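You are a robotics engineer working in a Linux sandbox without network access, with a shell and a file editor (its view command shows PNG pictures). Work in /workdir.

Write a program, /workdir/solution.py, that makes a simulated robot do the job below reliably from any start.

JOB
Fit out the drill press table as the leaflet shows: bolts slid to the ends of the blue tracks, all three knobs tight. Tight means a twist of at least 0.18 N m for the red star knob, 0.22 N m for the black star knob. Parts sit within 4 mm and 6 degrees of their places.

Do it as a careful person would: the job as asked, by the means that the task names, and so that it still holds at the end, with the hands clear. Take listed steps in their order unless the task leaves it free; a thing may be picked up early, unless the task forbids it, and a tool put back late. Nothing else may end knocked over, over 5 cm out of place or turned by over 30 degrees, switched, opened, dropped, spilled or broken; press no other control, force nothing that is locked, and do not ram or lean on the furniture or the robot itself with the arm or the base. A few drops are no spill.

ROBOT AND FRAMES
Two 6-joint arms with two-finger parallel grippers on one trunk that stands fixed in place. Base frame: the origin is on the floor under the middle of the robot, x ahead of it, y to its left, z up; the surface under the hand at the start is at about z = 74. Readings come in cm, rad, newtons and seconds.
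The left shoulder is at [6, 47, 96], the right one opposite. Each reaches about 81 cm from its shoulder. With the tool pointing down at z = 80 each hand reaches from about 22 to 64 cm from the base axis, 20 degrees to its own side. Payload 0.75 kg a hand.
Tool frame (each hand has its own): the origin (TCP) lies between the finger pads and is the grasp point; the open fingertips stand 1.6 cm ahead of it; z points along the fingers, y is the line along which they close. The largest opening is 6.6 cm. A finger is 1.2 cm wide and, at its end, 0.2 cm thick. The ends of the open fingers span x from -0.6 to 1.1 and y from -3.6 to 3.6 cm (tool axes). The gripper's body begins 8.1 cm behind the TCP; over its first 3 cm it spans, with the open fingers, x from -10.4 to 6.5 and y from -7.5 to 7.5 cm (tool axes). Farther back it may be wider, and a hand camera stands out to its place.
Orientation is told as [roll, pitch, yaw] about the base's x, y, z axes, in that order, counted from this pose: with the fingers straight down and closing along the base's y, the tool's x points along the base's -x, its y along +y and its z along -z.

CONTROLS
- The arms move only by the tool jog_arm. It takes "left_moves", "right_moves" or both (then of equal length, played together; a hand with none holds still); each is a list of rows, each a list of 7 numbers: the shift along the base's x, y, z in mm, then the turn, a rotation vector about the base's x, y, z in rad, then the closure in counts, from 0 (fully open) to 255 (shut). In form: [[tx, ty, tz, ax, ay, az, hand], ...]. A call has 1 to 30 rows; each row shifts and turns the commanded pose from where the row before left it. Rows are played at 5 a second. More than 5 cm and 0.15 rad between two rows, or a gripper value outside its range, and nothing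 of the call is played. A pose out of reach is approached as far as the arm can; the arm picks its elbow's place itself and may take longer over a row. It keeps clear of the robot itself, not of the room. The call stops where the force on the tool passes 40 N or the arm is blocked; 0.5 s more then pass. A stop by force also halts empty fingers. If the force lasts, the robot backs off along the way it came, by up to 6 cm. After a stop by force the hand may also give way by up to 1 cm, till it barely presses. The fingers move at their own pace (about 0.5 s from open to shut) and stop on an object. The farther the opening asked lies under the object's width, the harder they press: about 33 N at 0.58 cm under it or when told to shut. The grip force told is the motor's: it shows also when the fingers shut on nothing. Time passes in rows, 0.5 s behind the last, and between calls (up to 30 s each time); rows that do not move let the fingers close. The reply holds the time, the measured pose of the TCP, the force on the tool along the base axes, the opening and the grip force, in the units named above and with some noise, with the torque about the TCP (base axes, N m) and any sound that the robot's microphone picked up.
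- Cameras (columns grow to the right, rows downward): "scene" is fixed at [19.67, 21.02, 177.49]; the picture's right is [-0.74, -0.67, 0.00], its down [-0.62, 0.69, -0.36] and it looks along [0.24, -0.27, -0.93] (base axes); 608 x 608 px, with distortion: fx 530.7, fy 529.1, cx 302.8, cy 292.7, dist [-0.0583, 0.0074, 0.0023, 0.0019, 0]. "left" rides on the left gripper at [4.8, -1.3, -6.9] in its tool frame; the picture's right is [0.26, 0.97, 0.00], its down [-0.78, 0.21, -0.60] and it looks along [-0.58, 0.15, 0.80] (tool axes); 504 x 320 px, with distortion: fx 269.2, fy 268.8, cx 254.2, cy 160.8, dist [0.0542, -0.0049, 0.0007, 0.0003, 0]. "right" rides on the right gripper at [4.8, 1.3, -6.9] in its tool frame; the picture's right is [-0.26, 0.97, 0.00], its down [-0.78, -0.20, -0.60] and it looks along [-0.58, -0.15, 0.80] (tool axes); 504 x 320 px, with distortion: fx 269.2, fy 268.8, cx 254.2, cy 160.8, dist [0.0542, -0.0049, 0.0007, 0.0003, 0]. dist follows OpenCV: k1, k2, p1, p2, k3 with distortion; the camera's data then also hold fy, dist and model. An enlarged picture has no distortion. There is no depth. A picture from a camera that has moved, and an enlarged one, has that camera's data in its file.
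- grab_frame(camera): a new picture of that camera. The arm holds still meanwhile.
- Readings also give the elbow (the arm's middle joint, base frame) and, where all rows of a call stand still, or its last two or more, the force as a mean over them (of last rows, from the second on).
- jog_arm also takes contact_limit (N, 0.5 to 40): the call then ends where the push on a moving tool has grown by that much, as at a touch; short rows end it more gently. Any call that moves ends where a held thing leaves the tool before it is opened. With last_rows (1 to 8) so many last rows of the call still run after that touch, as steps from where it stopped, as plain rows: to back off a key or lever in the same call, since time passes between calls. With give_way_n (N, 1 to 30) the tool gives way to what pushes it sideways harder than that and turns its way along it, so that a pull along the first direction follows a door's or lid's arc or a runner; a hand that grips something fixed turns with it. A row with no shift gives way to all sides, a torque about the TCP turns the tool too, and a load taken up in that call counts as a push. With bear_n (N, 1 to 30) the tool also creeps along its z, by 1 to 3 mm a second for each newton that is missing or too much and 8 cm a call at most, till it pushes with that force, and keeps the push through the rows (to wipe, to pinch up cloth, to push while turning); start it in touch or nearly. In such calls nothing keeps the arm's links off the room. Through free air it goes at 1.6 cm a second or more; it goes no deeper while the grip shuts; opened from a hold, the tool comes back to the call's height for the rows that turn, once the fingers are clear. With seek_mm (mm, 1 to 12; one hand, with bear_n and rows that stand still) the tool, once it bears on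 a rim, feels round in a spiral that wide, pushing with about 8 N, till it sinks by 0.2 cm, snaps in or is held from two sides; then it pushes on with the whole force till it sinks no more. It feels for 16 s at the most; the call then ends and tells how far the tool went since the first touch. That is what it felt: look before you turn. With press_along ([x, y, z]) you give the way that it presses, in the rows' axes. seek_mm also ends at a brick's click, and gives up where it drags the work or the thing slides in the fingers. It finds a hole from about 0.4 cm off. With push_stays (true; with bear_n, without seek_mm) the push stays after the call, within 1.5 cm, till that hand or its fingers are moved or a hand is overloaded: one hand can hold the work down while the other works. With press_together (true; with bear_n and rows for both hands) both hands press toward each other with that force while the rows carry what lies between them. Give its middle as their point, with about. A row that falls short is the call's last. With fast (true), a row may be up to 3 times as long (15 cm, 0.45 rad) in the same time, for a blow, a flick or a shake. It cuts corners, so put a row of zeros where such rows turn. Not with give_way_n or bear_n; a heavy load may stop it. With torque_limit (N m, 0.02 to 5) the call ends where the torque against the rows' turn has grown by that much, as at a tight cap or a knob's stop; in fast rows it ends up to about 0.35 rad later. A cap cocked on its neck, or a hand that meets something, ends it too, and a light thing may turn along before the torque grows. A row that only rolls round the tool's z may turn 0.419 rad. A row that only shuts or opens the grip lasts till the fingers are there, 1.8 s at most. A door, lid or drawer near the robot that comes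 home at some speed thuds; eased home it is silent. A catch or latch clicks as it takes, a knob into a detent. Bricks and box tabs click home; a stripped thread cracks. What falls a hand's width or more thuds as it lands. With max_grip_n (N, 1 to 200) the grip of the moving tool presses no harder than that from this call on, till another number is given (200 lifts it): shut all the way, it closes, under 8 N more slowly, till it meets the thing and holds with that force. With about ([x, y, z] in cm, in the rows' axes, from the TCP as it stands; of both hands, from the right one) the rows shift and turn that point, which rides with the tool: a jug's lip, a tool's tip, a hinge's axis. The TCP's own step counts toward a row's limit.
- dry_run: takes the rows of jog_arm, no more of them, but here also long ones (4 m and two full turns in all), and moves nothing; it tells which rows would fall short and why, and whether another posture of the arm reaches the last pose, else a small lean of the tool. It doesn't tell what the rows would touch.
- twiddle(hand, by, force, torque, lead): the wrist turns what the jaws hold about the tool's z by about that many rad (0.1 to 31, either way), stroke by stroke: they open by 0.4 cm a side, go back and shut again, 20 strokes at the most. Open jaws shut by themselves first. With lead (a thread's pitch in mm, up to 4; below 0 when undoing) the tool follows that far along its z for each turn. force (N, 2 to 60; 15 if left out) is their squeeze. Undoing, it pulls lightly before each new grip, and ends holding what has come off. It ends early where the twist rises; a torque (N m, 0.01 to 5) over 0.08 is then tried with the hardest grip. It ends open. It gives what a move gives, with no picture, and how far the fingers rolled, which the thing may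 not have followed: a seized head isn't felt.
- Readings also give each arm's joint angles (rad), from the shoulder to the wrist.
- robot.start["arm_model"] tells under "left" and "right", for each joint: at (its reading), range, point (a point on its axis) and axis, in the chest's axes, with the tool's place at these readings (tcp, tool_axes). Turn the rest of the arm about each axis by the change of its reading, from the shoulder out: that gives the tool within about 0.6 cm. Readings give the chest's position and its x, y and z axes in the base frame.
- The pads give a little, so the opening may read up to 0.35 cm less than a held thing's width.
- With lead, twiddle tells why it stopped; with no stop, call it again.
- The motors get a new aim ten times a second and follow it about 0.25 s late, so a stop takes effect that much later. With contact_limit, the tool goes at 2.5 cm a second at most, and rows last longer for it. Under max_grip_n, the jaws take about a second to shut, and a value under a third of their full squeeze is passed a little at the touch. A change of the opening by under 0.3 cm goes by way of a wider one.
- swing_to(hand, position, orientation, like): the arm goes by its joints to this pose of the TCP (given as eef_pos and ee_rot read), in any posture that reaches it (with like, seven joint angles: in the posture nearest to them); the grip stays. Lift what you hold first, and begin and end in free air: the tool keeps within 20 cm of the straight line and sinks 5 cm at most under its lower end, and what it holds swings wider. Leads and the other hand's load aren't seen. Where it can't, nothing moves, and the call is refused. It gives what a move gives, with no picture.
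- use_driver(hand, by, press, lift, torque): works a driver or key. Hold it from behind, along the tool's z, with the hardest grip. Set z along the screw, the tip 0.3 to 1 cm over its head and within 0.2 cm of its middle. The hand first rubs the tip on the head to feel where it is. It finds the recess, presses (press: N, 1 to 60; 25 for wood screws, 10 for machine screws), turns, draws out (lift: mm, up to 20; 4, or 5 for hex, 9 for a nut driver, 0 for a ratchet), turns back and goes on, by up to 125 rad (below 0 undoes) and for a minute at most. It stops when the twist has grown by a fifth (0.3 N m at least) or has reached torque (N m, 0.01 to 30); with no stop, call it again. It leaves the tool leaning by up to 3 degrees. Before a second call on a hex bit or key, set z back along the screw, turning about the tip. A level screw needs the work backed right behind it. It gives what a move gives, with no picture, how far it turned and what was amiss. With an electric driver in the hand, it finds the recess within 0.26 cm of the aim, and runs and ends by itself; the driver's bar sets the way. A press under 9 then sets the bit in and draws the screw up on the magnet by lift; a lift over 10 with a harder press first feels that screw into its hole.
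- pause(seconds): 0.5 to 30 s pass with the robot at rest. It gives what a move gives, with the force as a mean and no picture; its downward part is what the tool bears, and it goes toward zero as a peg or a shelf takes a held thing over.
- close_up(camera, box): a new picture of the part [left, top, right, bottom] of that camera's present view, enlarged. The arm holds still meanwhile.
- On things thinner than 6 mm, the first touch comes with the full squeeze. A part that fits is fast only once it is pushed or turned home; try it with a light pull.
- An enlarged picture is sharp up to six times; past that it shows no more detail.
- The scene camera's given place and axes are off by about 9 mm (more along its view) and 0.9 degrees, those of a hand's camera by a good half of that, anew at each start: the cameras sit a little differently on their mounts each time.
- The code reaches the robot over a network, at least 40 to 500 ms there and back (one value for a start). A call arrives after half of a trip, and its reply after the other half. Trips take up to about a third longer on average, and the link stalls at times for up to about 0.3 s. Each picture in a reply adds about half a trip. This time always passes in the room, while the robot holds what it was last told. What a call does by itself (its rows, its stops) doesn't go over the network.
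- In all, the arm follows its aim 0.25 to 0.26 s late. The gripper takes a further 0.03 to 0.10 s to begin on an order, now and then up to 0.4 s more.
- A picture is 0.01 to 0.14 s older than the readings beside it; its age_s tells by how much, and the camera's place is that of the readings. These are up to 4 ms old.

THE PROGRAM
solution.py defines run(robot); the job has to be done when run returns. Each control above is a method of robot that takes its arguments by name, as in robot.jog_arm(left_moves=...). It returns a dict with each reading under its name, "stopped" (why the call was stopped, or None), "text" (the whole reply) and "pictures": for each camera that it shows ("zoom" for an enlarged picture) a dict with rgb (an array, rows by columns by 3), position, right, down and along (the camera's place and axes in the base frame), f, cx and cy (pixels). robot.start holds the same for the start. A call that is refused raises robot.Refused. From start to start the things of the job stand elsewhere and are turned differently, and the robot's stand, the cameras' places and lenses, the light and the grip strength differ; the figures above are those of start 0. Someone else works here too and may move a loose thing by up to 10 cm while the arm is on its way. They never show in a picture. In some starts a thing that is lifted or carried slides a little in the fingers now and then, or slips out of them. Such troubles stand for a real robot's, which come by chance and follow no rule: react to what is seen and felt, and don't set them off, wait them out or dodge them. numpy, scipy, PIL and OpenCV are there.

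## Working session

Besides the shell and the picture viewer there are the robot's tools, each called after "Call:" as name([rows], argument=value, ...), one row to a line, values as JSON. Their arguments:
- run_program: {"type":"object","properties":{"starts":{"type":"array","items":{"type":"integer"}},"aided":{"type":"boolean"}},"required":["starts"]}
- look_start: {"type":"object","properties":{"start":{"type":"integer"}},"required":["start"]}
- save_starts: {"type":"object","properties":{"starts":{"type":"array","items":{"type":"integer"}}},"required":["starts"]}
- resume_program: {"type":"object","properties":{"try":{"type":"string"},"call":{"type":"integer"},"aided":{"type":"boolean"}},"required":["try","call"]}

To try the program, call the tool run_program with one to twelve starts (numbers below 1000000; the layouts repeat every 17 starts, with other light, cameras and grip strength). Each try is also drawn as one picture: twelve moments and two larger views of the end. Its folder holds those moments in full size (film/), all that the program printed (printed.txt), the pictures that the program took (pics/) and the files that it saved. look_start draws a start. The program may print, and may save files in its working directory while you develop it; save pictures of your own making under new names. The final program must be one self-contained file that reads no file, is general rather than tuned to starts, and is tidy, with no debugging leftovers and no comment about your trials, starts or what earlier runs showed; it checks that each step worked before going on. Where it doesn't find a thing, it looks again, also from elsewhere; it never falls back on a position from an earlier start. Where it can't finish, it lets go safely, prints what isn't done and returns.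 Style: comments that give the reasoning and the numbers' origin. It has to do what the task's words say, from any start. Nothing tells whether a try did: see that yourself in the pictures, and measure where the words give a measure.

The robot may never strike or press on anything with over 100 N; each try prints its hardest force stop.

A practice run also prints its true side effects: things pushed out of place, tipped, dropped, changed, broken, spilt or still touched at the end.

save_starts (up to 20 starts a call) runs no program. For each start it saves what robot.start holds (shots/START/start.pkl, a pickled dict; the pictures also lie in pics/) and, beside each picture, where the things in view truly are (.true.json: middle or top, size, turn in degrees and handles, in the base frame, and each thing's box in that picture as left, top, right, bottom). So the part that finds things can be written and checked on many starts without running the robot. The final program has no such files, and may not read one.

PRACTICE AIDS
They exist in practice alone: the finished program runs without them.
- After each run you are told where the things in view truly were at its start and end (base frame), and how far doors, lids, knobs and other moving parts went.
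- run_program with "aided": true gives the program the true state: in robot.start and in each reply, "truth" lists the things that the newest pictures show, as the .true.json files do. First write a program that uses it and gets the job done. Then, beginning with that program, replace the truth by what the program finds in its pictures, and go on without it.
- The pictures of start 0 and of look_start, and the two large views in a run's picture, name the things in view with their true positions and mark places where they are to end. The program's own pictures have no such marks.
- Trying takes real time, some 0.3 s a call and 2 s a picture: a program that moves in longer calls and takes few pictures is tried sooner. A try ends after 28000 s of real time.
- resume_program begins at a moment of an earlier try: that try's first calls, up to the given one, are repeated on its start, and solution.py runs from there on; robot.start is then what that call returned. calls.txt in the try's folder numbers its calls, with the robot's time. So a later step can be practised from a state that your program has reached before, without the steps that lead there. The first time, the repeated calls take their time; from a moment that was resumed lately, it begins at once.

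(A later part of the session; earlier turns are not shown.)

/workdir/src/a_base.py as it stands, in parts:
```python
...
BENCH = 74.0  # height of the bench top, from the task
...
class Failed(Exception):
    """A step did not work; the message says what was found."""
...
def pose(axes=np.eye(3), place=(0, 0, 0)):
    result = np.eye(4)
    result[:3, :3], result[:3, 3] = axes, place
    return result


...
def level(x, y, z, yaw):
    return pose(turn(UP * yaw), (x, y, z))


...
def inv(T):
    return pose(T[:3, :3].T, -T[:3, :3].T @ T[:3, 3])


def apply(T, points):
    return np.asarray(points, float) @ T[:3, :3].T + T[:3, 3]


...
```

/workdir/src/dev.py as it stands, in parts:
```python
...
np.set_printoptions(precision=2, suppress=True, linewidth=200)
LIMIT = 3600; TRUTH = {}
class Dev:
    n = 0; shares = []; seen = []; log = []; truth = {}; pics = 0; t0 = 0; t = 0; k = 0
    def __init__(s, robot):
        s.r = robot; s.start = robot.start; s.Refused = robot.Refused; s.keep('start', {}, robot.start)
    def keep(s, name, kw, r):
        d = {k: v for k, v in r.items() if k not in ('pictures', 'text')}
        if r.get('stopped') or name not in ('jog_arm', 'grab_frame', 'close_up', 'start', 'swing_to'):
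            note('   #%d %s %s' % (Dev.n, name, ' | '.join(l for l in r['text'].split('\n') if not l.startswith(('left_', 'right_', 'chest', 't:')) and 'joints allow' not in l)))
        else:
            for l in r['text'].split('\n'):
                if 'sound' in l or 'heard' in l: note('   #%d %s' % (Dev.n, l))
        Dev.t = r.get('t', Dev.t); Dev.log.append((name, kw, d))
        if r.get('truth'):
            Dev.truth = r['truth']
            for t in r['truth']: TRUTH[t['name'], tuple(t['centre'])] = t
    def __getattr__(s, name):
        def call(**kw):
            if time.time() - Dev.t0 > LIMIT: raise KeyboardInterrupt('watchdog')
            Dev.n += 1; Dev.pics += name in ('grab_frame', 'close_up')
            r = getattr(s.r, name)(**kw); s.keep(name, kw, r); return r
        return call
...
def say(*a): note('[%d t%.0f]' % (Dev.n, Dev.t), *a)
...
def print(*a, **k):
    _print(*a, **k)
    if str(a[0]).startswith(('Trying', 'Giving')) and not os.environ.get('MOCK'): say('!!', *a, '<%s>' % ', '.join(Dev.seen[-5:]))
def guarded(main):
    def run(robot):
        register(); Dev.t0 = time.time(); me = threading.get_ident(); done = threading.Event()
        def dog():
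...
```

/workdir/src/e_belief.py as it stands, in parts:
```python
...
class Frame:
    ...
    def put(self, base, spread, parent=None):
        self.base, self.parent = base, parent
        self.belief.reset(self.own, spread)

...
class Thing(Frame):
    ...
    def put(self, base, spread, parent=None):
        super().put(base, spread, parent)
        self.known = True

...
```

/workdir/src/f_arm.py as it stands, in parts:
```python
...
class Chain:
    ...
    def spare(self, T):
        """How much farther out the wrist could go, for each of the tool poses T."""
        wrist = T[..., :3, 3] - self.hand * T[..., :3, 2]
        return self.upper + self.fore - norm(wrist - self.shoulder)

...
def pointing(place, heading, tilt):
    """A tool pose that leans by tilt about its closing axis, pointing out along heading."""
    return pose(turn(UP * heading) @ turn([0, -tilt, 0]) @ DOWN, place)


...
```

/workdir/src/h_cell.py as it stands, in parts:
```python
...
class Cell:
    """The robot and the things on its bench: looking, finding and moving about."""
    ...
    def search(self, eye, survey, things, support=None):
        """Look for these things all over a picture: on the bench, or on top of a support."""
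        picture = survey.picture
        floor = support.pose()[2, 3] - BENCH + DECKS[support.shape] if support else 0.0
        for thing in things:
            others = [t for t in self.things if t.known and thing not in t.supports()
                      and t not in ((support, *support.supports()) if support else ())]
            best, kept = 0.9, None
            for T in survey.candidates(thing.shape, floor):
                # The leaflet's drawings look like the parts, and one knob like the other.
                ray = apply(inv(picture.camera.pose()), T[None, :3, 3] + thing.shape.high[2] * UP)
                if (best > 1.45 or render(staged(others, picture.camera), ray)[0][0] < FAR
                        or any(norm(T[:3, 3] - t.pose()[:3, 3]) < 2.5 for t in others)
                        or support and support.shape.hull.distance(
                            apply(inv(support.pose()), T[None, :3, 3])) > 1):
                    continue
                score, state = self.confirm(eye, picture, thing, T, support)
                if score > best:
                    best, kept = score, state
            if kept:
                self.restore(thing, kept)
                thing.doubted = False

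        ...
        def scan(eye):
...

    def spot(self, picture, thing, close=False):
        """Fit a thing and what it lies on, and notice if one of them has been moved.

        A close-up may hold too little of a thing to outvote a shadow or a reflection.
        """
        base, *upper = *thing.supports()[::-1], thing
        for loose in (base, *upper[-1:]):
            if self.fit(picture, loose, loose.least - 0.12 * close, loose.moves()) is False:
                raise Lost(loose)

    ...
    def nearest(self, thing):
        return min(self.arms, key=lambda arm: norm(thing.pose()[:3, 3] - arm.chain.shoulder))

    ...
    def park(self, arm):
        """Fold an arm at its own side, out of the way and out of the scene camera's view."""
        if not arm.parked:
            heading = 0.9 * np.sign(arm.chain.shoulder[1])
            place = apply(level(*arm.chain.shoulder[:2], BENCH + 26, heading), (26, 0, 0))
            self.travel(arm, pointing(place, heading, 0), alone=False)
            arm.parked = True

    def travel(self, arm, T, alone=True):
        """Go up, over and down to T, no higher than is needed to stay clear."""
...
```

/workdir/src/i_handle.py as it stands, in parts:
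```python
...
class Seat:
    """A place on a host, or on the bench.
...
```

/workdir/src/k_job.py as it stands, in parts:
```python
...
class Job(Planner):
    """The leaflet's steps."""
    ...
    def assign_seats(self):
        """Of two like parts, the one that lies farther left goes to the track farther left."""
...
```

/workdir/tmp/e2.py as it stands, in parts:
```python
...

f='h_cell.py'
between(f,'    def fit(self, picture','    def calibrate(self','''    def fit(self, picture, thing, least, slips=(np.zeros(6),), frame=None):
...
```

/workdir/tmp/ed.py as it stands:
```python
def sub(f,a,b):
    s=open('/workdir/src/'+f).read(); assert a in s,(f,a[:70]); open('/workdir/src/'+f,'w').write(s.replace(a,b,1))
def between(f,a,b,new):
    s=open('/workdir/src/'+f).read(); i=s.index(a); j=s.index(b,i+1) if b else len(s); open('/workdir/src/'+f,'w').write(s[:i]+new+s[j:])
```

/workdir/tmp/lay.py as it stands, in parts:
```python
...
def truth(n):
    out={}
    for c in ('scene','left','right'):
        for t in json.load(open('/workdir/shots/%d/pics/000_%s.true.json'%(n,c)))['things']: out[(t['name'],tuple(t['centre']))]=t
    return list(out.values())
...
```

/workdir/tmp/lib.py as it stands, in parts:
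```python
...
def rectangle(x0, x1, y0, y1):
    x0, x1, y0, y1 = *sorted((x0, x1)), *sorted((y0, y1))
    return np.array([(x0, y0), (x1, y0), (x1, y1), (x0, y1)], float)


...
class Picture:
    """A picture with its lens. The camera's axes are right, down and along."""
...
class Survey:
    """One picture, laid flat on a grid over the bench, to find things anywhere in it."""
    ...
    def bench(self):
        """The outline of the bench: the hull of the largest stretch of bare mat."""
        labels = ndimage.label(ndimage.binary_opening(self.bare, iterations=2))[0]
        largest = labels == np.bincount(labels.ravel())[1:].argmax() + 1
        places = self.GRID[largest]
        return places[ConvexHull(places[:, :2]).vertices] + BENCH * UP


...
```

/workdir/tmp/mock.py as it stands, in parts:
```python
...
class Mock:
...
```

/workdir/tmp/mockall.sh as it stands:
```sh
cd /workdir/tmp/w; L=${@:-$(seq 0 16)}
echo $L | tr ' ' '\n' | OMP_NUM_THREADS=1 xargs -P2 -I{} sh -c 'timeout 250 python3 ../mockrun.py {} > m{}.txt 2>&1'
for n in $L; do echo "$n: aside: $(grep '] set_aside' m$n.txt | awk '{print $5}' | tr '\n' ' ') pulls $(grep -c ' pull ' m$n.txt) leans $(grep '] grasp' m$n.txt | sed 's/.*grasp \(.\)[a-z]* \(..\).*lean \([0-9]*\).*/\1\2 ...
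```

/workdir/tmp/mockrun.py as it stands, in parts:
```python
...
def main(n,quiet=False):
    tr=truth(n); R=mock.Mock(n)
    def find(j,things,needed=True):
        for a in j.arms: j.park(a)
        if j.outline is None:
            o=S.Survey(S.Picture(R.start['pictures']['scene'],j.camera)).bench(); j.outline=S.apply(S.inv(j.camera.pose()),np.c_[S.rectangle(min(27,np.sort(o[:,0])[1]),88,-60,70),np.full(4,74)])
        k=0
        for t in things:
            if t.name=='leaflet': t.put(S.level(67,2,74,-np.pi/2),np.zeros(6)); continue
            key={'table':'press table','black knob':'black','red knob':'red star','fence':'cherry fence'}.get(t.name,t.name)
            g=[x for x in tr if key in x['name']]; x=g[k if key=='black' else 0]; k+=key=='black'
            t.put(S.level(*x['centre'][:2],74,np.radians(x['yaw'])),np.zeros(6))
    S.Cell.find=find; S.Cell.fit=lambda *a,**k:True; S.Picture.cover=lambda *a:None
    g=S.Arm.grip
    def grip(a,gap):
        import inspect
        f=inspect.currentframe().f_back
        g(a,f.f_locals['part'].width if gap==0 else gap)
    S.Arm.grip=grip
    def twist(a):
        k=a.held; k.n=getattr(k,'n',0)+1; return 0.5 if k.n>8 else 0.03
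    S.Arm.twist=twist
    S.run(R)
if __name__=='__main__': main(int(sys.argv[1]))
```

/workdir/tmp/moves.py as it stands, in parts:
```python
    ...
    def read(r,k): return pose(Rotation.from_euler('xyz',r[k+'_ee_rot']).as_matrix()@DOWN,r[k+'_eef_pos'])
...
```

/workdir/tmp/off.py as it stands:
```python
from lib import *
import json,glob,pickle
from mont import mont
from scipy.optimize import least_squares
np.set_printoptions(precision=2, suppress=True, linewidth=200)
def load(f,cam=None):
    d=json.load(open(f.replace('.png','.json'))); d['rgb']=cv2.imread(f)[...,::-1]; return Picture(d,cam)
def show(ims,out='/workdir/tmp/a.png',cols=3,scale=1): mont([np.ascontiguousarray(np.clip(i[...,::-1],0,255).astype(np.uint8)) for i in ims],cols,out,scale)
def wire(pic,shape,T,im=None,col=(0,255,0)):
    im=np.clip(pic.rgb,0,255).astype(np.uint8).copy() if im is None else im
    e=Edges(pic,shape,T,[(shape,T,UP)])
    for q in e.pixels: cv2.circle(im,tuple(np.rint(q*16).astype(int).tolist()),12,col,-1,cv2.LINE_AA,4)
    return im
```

```bash
cd /workdir; cat > tmp/e1.py <<'EOF'
from ed import *
between('h_cell.py','''        for thing in things:
            thing.known = False
        for arm in self.arms:
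            self.park(arm)
''','''    def spot(''','''        missed = [thing for thing in things if thing.known]
        for thing in things:
            thing.known = False
        for arm in self.arms:
            self.park(arm)
        if scan(self) or not needed:
            return
        first = self.nearest(next(thing for thing in things if not thing.known))
        for arm, (out, swing) in itertools.product(
                sorted(self.arms, key=lambda arm: arm is not first),
                ((30, 0.9), (46, 0.8), (46, 0.3), (30, 0.2), (42, -0.2))):
            heading = -swing * np.sign(arm.chain.shoulder[1])
            place = apply(level(*arm.chain.shoulder[:2], BENCH + 24, heading), (out, 0, 0))
            self.travel(arm, pointing(place, heading, -0.15))
            if scan(arm):
                return
        name = next(thing.name for thing in things if not thing.known)
        for thing in missed:  # its last place is still the best guess
            thing.known = True
        raise Failed(f"the {name} is not to be seen")

''')
sub('dev.py','LIMIT = 3600','LIMIT = 2900')
sub('dev.py',"""    if str(a[0]).startswith(('Trying', 'Giving')) and not os.environ.get('MOCK'): say('!!', *a, '<%s>' % ', '.join(Dev.seen[-5:]))
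""","""    if str(a[0]).startswith(('Trying', 'Giving')) and not os.environ.get('MOCK'): say('!!', *a, '<%s>' % ', '.join(Dev.seen[-5:]))
    Dev.fails += str(a[0]).startswith('Trying')
    if Dev.fails > 9: Dev.fails = 0; raise KeyboardInterrupt('too many failures')
""")
sub('dev.py','n = 0; shares','n = 0; fails = 0; shares')
EOF
PYTHONPATH=tmp python3 tmp/e1.py && ./build.sh dev && cd tmp/w && time python3 ../mockrun.py 1 | tail -30 | cut -c1-200
```

```text
[434 t805] watch miss [-0.06  0.02 -0.17] [-0.  0. -0.] hand [-0.02 -0.   -0.02] F [0 0 0]  true-bel [-10.93  73.19   0.67] y43 tilt 0 <>
[440 t812] inspect False [ 11.5  -51.04  -1.58] bolt bel [  2.  -44.8   2.7] y-120 t0.0 | true-bel [-10.89  73.23   0.5 ] y43 tilt 0 <>
[440 t812] set_aside bolt bel [  2.  -44.8   2.7] y-120 t0.0 | true-bel [-10.89  73.23   0.5 ] y43 tilt 0 <>
[450 t826] grasp left bolt True gap 0.79 lean 10 miss [0.02 0.01 0.03] <>
[454 t833] watch miss [0.18 8.95 3.56] [-0. -1. -0.] hand [-0.02 -0.   -0.02] F [0 0 0]  true-bel [ 0.46 30.46 -4.73] y-77 tilt 0 <>
[457 t840] watch miss [ 0.1  -0.07  1.11] [-0. -0. -0.] hand [-0.02 -0.   -0.02] F [0 0 0]  true-bel [ 0.52 39.49 -2.29] y-77 tilt 0 <>
[461 t847] watch miss [ 0.02 -0.14  1.16] [-0. -0.  0.] hand [-0.02 -0.   -0.02] F [0 0 0]  true-bel [ 0.6  39.56 -2.34] y-77 tilt 0 <>
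[465 t854] watch miss [ 0.03 -0.24  1.16] [-0. -0.  0.] hand [-0.02 -0.   -0.02] F [0 0 0]  true-bel [ 0.58 39.66 -2.33] y-77 tilt 0 <>
[469 t861] watch miss [0.04 0.04 1.17] [-0. -0.  0.] hand [-0.02 -0.   -0.02] F [0 0 0]  true-bel [ 0.58 39.38 -2.34] y-77 tilt 0 <>
[473 t869] watch miss [ 0.02 -0.14  1.16] [-0. -0.  0.] hand [-0.02 -0.   -0.02] F [0 0 0]  true-bel [ 0.6  39.56 -2.34] y-77 tilt 0 <>
Trying again: the bolt does not go into its track.
[475 t873] recover doubted ['table', 'bolt', 'bolt']
[476 t874] recognise table False <>
[479 t882] relocate table bel [0.  0.  1.2] y-0 t0.0 | true-bel [ 0. -0. -0.] y0 tilt 0 <>
[482 t888] recognise bolt True <>
[482 t888] relocate bolt bel [-8.89 28.43  2.7 ] y103 t0.0 | true-bel [0.  0.  0.5] y0 tilt 0 <>
[488 t902] watch miss [0.18 8.95 3.56] [-0. -1.  0.] hand [-0.02 -0.   -0.02] F [0 0 0]  true-bel [ 0.46 30.46 -4.73] y-77 tilt 0 <>
[491 t910] watch miss [ 0.1  -0.07  1.11] [-0. -0. -0.] hand [-0.02 -0.   -0.02] F [0 0 0]  true-bel [ 0.52 39.49 -2.29] y-77 tilt 0 <>
[495 t917] watch miss [ 0.02 -0.14  1.16] [-0. -0.  0.] hand [-0.02 -0.   -0.02] F [0 0 0]  true-bel [ 0.6  39.56 -2.34] y-77 tilt 0 <>
[499 t924] watch miss [ 0.03 -0.24  1.16] [-0. -0.  0.] hand [-0.02 -0.   -0.02] F [0 0 0]  true-bel [ 0.58 39.66 -2.33] y-77 tilt 0 <>
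[503 t931] watch miss [0.04 0.04 1.17] [-0. -0.  0.] hand [-0.02 -0.   -0.02] F [0 0 0]  true-bel [ 0.58 39.38 -2.34] y-77 tilt 0 <>
[507 t938] watch miss [ 0.02 -0.14  1.16] [-0. -0.  0.] hand [-0.02 -0.   -0.02] F [0 0 0]  true-bel [ 0.6  39.56 -2.34] y-77 tilt 0 <>
Giving up: the bolt does not go into its track.
[514 t948] watch miss [-0.18  0.06  3.59] [ 0.  0. -0.] hand [-0.02 -0.   -0.02] F [0 0 0]  true-bel [-3.05 35.27 -5.49] y-77 tilt 0 <>
[517 t953] watch miss [-0.03 -0.    0.66] [ 0.  0. -0.] hand [-0.02 -0.   -0.02] F [0 0 0]  true-bel [-2.92 35.22 -2.56] y-77 tilt 0 <>
[519 t956] watch miss [-0.02  0.01 -0.12] [-0.  0.  0.] hand [-0.02 -0.   -0.02] F [0 0 0]  true-bel [-2.91 35.24 -1.78] y-77 tilt 0 <>
[526 t963] inspect False [  3.5  -13.04   0.82] bolt bel [-6.  -6.8  5.1] y180 t0.0 | true-bel [-2.89 35.23 -1.9 ] y-77 tilt 0 <>
[526 t963] set_aside bolt bel [-6.  -6.8  5.1] y180 t0.0 | true-bel [-2.89 35.23 -1.9 ] y-77 tilt 0 <>
Not done: bolt, insert, fence, washer, washer, black knob, black knob, stop block, red knob
end; pictures 121 cpu 84 real 92
real	1m33.307s
user	1m22.796s
sys	0m1.965s
```

```bash
cd /workdir; python3 - <<'EOF'
s=open('tmp/mockrun.py').read()
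s=s.replace("S.Cell.fit=lambda *a,**k:True;","S.Cell.fit=lambda j,p,t,*a,**k:(setattr(t,'doubted',False),True)[1];")
s=s.replace("    S.run(R)","""    m=S.Seat.miss
    def miss(seat,part):
        r=m(seat,part)
        if seat is part.entrance: r[2]=max(r[2],-0.1)
        return r
    S.Seat.miss=miss
    S.run(R)""")
open('tmp/mockrun.py','w').write(s)
EOF
bash tmp/mockall.sh > tmp/mockall.txt 2>&1; cat tmp/mockall.txt
```

```text
Still running in the background as job /tmp/bash_jobs.1000/49f447e52190 (pid 8515).
```

```bash
cd /workdir; cat tmp/mockall.txt
```

```text
0: aside:  pulls 0 leans  [37 t63] KeyError("local variable ''part'' is not defined") at run:2368 run:2210 do:2193 attempt:2185 place_table:1929 pull:1938 hook:1963 grip:22 end; pictures
1: aside: bel  pulls 1 leans lta0 rbo25 lbo10 rbo18 lbo18 rbo31 lin10 lfe31 rwa0 rwa0 rbl0 rbl0 lst18 rre0   end; pictures
2: aside: bel knob knob  pulls 0 leans lbo18 lbo0 lbo25 lbo18 lin0 lfe0 lwa36 rwa0 lwa0 lbl0 rbl18 lbl0 lst0 rre0 lre0   end; pictures
3: aside: bel bel bel knob knob knob  pulls 1 leans lfe0 lta0 rbo10 lbo0 lbo0 rbo0 rbo0 lin0 lfe0 rwa10 lwa10 rwa10 rbl36 rbl0 rbl10 lbl0 lst0 rre10 lre0   end; pictures
4: aside: bel knob knob  pulls 1 leans lta31 rbo10 lbo18 lbo0 rbo25 lbo18 lin0 lfe0 rwa31 rwa0 rbl25 lbl0 rbl0 lst0 rre25 lre0   end; pictures
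5: aside: knob knob block  pulls 1 leans rre0 rta18 rbo10 lbo0 rbo0 rbo0 lin10 lfe25 rwa18 rwa0 rbl0 lbl0 rbl0 lst10 rst0 rre0   end; pictures
6: aside: bel knob bel bel bel bel bel bel bel bel bel bel bel bel bel bel bel bel bel bel bel bel bel bel bel bel  pulls 1 leans lin0 rre0 lta0 rbo36 rbo18 rbo18 rbo10 lin0 lfe0 lfe0 lfe0 lfe0 lfe0 lfe0 lfe0 lfe0 lfe0 lfe0 lfe0 lfe0 lfe0 lfe0 lfe0 lfe0 lfe0 lfe0 lfe0 lfe0 lfe0 lfe0 lfe0 lfe0  Giving up: no hand can take the fence where it has to go. end; pictures
7: aside: knob knob  pulls 1 leans rre0 rta18 rbo10 lbo0 rbo0 rbo0 lin10 lfe25 rwa25 rwa0 rbl0 rbl0 lbl0  Giving up: no hand can take the stop block where it has to go. end; pictures
8: aside: knob bel bel knob  pulls 1 leans rbl0 lta0 rbo25 lbo10 lbo0 rbo36 rbo18 lin0 lfe0 lfe0 rwa10 rwa0 rbl25 lbl0 rbl0 lst0 rre0   end; pictures
9: aside: knob  pulls 1 leans rta25 rbo25 rbo25 rbo0 rbo0 lin18 lfe0 rwa18 rwa0 rbl25 lbl0 rbl0 lst0 rre0   end; pictures
10: aside: bel bel bel bel bel bel bel bel bel bel bel bel bel bel bel bel bel bel bel bel bel bel bel bel  pulls 1 leans lta18 lbo31 lbo0 rbo31 rbo25 lin0 lfe0 rwa0 rwa0 rwa0 rwa0 rwa0 rwa0 rwa0 rwa0 rwa0 rwa0 rwa0 rwa0 rwa0 rwa0 rwa0 rwa0 rwa0 rwa0 rwa0 rwa0 rwa0 rwa0 rwa0 rwa0  Giving up: no hand can take the washer where it has to go. end; pictures
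11: aside: bel bel block knob  pulls 2 leans lta18 rta10 rbo25 rbo18 rbo0 rbo0 lin0 rin10 lfe0 rfe31 rwa0 rwa0 rbl0 rbl0 lst0 rst10 rre25 rre0   end; pictures
12: aside:  pulls 1 leans lta25 rbo10 rbo0 rbo31 rbo18 lin18  Giving up: no hand can take the fence where it has to go. end; pictures
13: aside: knob  pulls 0 leans rre0  [61 t99] KeyError("local variable ''part'' is not defined") at run:2368 run:2210 do:2193 attempt:2185 place_table:1929 pull:1938 hook:1963 grip:22 end; pictures
14: aside: knob knob bel bel bel bel bel bel bel bel bel bel bel bel bel bel bel bel bel bel bel bel bel bel bel bel  pulls 1 leans rbl0 rre0 lta0 rbo31 rbo18 rbo10 rbo0 lin18 lfe18 lfe0 lfe0 lfe0 lfe0 lfe0 lfe0 lfe0 lfe0 lfe0 lfe0 lfe0 lfe0 lfe0 lfe0 lfe0 lfe0 lfe0 lfe0 lfe0 lfe0 lfe0 lfe0 lfe0  Giving up: no hand can take the fence where it has to go. end; pictures
15: aside: knob bel bel knob block  pulls 1 leans rre0 rta0 rbo0 rbo0 rbo0 rbo0 lin0 rin10 lfe0 rfe31 rwa0 rwa0 rbl10 rbl0 rbl0 lst0 rst10 rre0   end; pictures
16: aside: knob bel bel bel bel bel bel bel bel bel bel bel bel bel bel bel bel bel bel bel bel bel bel bel bel bel  pulls 1 leans rbl0 lta25 rbo10 rbo0 rbo25 rbo10 lin0 rin18 lfe0 lfe0 lfe0 lfe0 lfe0 lfe0 lfe0 lfe0 lfe0 lfe0 lfe0 lfe0 lfe0 lfe0 lfe0 lfe0 lfe0 lfe0 lfe0 lfe0 lfe0 lfe0 lfe0 lfe0  Giving up: no hand can take the fence where it has to go. end; pictures
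```

```bash
cd /workdir; cat tmp/lay.py; python3 - <<'EOF'
import sys; sys.path.insert(0,'tmp')
from lay import truth
for n in range(17):
    tr=truth(n); s=[]
    for k in ('press table','cherry fence','board','insert','stop block','black','red star'):
        for x in tr:
            if k in x['name']: s.append('%s(%.0f,%.0f,%.0f)'%(k.split()[-1][:3],*x['centre'][:2],x['yaw']))
    print(n,' '.join(s))
EOF
for n in 6 7 10 12 14 16; do echo "-- $n"; grep '] route\|] set_aside' tmp/w/m$n.txt | head -8 | cut -c1-100; done
```

```text
from off import *
def truth(n):
    out={}
    for c in ('scene','left','right'):
        for t in json.load(open('/workdir/shots/%d/pics/000_%s.true.json'%(n,c)))['things']: out[(t['name'],tuple(t['centre']))]=t
    return list(out.values())
def px(p): p=np.asarray(p,float); return np.rint(np.stack([(70-p[...,1])*3.2,(88-p[...,0])*3.2],-1)).astype(np.int32)
def canvas(n):
    im=np.full((240,450,3),255,np.uint8)
    for s in (47,-47):
        for r in (59.5,70): cv2.circle(im,tuple(px([6,s]).tolist()),int(r*3.2),(200,200,200),1)
    for t in truth(n):
        T=level(*t['centre'],np.radians(t['yaw'])); a,b=t['size'][0]/2,t['size'][1]/2
        col=(255,0,0) if 'red' in t['name'] else (0,0,0) if 'black' in t['name'] else (150,100,0)
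        cv2.polylines(im,[px(apply(T,np.c_[rectangle(-a,a,-b,b),np.zeros(4)]))],True,col,1)
        if 'table' in t['name']:
            for x in (-9.5,9.5): cv2.polylines(im,[px(apply(T,[[x,-9.5,0],[x,7,0]]))],False,(0,0,255),2)
    cv2.putText(im,str(n),(3,16),0,.6,(0,0,0)); return im
if __name__=='__main__':
    show([canvas(n) for n in range(17)],cols=4)
    for n in range(17): print(n,[(t['centre'],t['size'],t['yaw'],t['tilt']) for t in truth(n) if 'leaf' in t['name']],set(t['name'] for t in truth(n))-set(t['name'] for t in truth(7)))
0 tab(51,2,98) fen(53,25,1) boa(46,-31,-73) ins(49,43,-101) blo(36,36,-108) bla(55,-28,0) bla(33,-38,-88) sta(71,-31,85)
1 tab(45,10,169) fen(39,38,-86) boa(49,-27,-88) ins(53,28,107) blo(55,37,148) bla(30,-16,-152) bla(38,-18,-134) sta(62,-34,94)
2 tab(49,23,100) fen(41,60,-109) boa(40,-11,-110) ins(61,50,161) blo(30,33,53) bla(33,6,-82) bla(54,-6,71) sta(27,-29,-161)
3 tab(48,10,-109) fen(55,35,-165) boa(52,-18,-90) ins(36,50,48) blo(52,47,110) bla(70,-24,111) bla(31,-18,-41) sta(44,-29,-26)
4 tab(54,13,100) fen(47,34,-7) boa(50,-17,-94) ins(40,47,-169) blo(56,52,-62) bla(32,-23,-90) bla(36,-32,33) sta(62,-24,44)
5 tab(55,-4,-94) fen(41,18,-8) boa(47,-31,-90) ins(50,34,-140) blo(60,22,-163) bla(38,-41,111) bla(45,-45,6) sta(36,-10,-38)
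6 tab(49,13,-171) fen(47,32,-174) boa(53,-10,-118) ins(26,24,61) blo(40,48,146) bla(32,-21,-21) bla(46,-30,-98) sta(27,-13,18)
7 tab(54,0,-91) fen(46,20,-170) boa(56,-29,-72) ins(56,41,128) blo(64,32,177) bla(42,-35,-133) bla(31,-30,142) sta(40,-18,-91)
8 tab(44,13,121) fen(56,37,-3) boa(57,-16,-92) ins(36,35,175) blo(48,54,-165) bla(39,-15,-146) bla(47,-23,49) sta(50,-37,137)
9 tab(45,4,58) fen(53,28,-5) boa(56,-26,-91) ins(33,26,72) blo(55,42,5) bla(46,-30,-5) bla(44,-40,148) sta(39,-27,-67)
10 tab(47,12,79) fen(46,33,4) boa(45,-16,-66) ins(40,42,-114) blo(54,48,-24) bla(65,-23,-44) bla(40,-38,176) sta(29,12,59)
11 tab(48,2,-166) fen(52,23,-162) boa(48,-33,-88) ins(39,35,10) blo(57,33,73) bla(30,-36,97) bla(38,-38,53) sta(62,-19,-167)
12 tab(52,-2,178) fen(62,27,81) boa(60,-27,-64) ins(47,21,-99) blo(32,24,47) bla(45,-43,93) bla(46,-23,176) sta(31,-23,175)
13 tab(48,8,79) fen(48,42,-96) boa(57,-24,-102) ins(61,31,7) blo(39,40,155) bla(45,-30,30) bla(39,-43,-178) sta(35,-20,20)
14 tab(48,10,-180) fen(64,30,-158) boa(57,-27,-66) ins(58,44,-126) blo(37,36,125) bla(41,-17,170) bla(32,-31,-131) sta(42,-5,44)
15 tab(51,-2,-47) fen(55,22,167) boa(57,-32,-99) ins(34,40,-90) blo(48,38,125) bla(66,-50,-145) bla(47,-44,81) sta(44,-24,177)
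16 tab(53,-0,170) fen(55,23,179) boa(60,-26,-78) ins(41,48,109) blo(32,24,-150) bla(28,-3,98) bla(41,-44,176) sta(46,-28,-9)
-- 6
[29 t47] route [-16.5 -16.5   0. ] ['insert', 'red knob'] <>
[56 t92] set_aside insert bel [ -4.  -28.8   0.7] y-120 t0.0 | true-bel [24.25 14.76  0.  ] y-8 tilt
[85 t139] set_aside red knob bel [14.  29.2  1.1] y150 t0.0 | true-bel [11.91 -6.27 -0.  ] y-21 tilt
[85 t139] route [-16.5 -16.5   0. ] [] <>
[109 t185] route [0. 0. 0.] [] <>
[260 t434] set_aside fence bel [-20.  -32.8   2.8] y-30 t0.0 | true-bel [18.98 13.62 -0.  ] y27 tilt
[285 t470] set_aside fence bel [-20.  -32.8   2.8] y-30 t0.0 | true-bel [18.98 13.62 -0.  ] y27 tilt
[310 t505] set_aside fence bel [-20.  -32.8   2.8] y-30 t0.0 | true-bel [18.98 13.62 -0.  ] y27 tilt
-- 7
[31 t50] route [-16.5  -3.    0. ] ['red knob'] <>
[56 t84] set_aside red knob bel [ 22.  -12.8   1.1] y0 t0.0 | true-bel [-3.88  0.11 -0.  ] y-0 tilt 
[56 t84] route [-16.5  -3.    0. ] [] <>
[77 t117] route [0. 0. 0.] [] <>
[394 t679] set_aside black knob bel [-2.  -6.8  3.5] y-90 t0.0 | true-bel [ 32.43 -15.53  -2.4 ] y23
-- 10
[30 t49] route [-3.  -1.5  0. ] [] <>
[52 t86] route [0. 0. 0.] [] <>
[233 t383] set_aside washer bel [-20.     9.2    0.12] y-105 t0.0 | true-bel [-10.28 -13.78   2.17] 
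[259 t417] set_aside washer bel [-20.     9.2    0.12] y-105 t0.0 | true-bel [-10.28 -13.78   2.17] 
[285 t452] set_aside washer bel [-20.     9.2    0.12] y-105 t0.0 | true-bel [-10.28 -13.78   2.17] 
[313 t489] set_aside washer bel [-20.     9.2    0.12] y-105 t0.0 | true-bel [-10.28 -13.78   2.17] 
[339 t523] set_aside washer bel [-20.     9.2    0.12] y-105 t0.0 | true-bel [-10.28 -13.78   2.17] 
[365 t557] set_aside washer bel [-20.     9.2    0.12] y-105 t0.0 | true-bel [-10.28 -13.78   2.17] 
-- 12
[31 t51] route [-13.5  -4.5   0. ] [] <>
[54 t94] route [0. 0. 0.] [] <>
-- 14
[29 t50] route [-10.5 -16.5   0. ] ['black knob', 'red knob'] <>
[54 t85] set_aside black knob bel [ 8.  31.2  1.1] y-30 t0.0 | true-bel [-0.4 -5.  -0. ] y20 tilt 0 
[80 t121] set_aside red knob bel [ 2.  33.2  1.1] y-150 t0.0 | true-bel [  4.5 -18.2  -0. ] y14 tilt
[80 t121] route [-10.5 -16.5   0. ] [] <>
[103 t164] route [0. 0. 0.] [] <>
[256 t419] set_aside fence bel [-18.  -32.8   2.8] y-60 t0.0 | true-bel [ 2.04 12.57 -0.  ] y82 tilt
[281 t454] set_aside fence bel [-18.  -32.8   2.8] y-60 t0.0 | true-bel [ 2.04 12.57 -0.  ] y82 tilt
[306 t489] set_aside fence bel [-18.  -32.8   2.8] y-60 t0.0 | true-bel [ 2.04 12.57 -0.  ] y82 tilt
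-- 16
[31 t50] route [-13.5 -12.    0. ] ['black knob'] <>
[56 t87] set_aside black knob bel [ 4.  35.2  1.1] y-90 t0.0 | true-bel [ 0.29 10.13 -0.  ] y-24 til
[56 t87] route [-13.5 -12.    0. ] [] <>
[81 t133] route [0. 0. 0.] [] <>
[204 t334] set_aside insert bel [ 12.  -20.8   0.7] y180 t0.0 | true-bel [  7.98 -25.05   0.  ] y29 
[263 t436] set_aside fence bel [ -6.  -36.8   2.8] y-30 t0.0 | true-bel [ 8.55 13.49  0.  ] y39 tilt
[288 t471] set_aside fence bel [ -6.  -36.8   2.8] y-30 t0.0 | true-bel [ 8.55 13.49  0.  ] y39 tilt
[313 t506] set_aside fence bel [ -6.  -36.8   2.8] y-30 t0.0 | true-bel [ 8.55 13.49  0.  ] y39 tilt
```

```bash
cd /workdir; cat > tmp/pl.py <<'EOF'
"""planning-only harness"""
import sys,os; os.environ['MOCK']='1'; sys.path[:0]=['/workdir/tmp']
import numpy as np, lib as S, mock
from lay import truth
def make(n):
    tr=truth(n); R=mock.Mock(n); j=S.Job(R)
    o=S.Survey(S.Picture(R.start['pictures']['scene'],j.camera)).bench(); j.outline=S.apply(S.inv(j.camera.pose()),np.c_[S.rectangle(min(27,np.sort(o[:,0])[1]),88,-60,70),np.full(4,74)])
    k=0
    for t in [j.leaflet,j.table,j.board,j.fence,j.insert,j.block,*j.knobs]:
        if t.name=='leaflet': t.put(S.level(67,2,74,-np.pi/2),np.zeros(6)); continue
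        key={'table':'press table','black knob':'black','red knob':'red star','fence':'cherry fence'}.get(t.name,t.name)
        g=[x for x in tr if key in x['name']]; x=g[k if key=='black' else 0]; k+=key=='black'
        t.put(S.level(*x['centre'][:2],74,np.radians(x['yaw'])),np.zeros(6))
    j.assign_seats(); return j
if __name__=='__main__':
    for n in range(17):
        j=make(n); s=[]
        for p in [j.table]+j.parts:
            P=p.pose()@p.grips; sp=np.array([a.chain.spare(P) for a in j.arms]); up=sp[:,~p.leaning].max()
            if up<4: s.append('%s %.1f/%.1f'%(p.name[:3],up,sp.max()))
        print(n,round(j.outline[0,0],1) if 0 else '',' | '.join(s))
    print(j.arms[0].chain.hand,j.arms[0].chain.upper,j.arms[0].chain.fore)
EOF
python3 tmp/pl.py
```

```text
0  tab -6.9/1.6 | red -6.4/5.7
1  red 3.5/14.8
2  bla -2.2/8.2
3  bol 1.7/13.4 | bla -7.0/3.5
4  tab -2.8/4.3 | bol 2.0/13.8 | red -0.1/11.2
5  tab 0.3/8.8 | sto 0.8/7.9
6  bol -5.8/5.9 | bol -1.2/10.5 | was 3.6/12.6
7  tab -1.3/7.2 | sto 0.8/2.0
8  bol -3.2/8.5 | bol -0.2/11.5 | was 2.8/14.3
9  tab -4.0/7.5 | bol 3.4/15.2
10  tab 0.8/4.9 | bla -3.2/9.1
11  red -2.0/10.0
12  tab -1.9/6.6 | bol 3.2/15.0 | bol 3.1/14.8 | fen 1.0/2.0 | was 2.8/14.2 | was 1.8/13.0
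13  tab -2.5/2.2 | bol 0.3/12.0 | bol 3.5/15.2 | ins 3.3/14.0
14  fen 0.0/8.6
15  tab 3.6/5.5 | bla 0.7/11.9
16  tab -2.2/7.9 | bol 1.2/13.0 | bol 2.3/14.1 | was 3.4/14.8 | was 3.8/15.3
19.972503598697884 30.59040372404392 29.997049854944073
```

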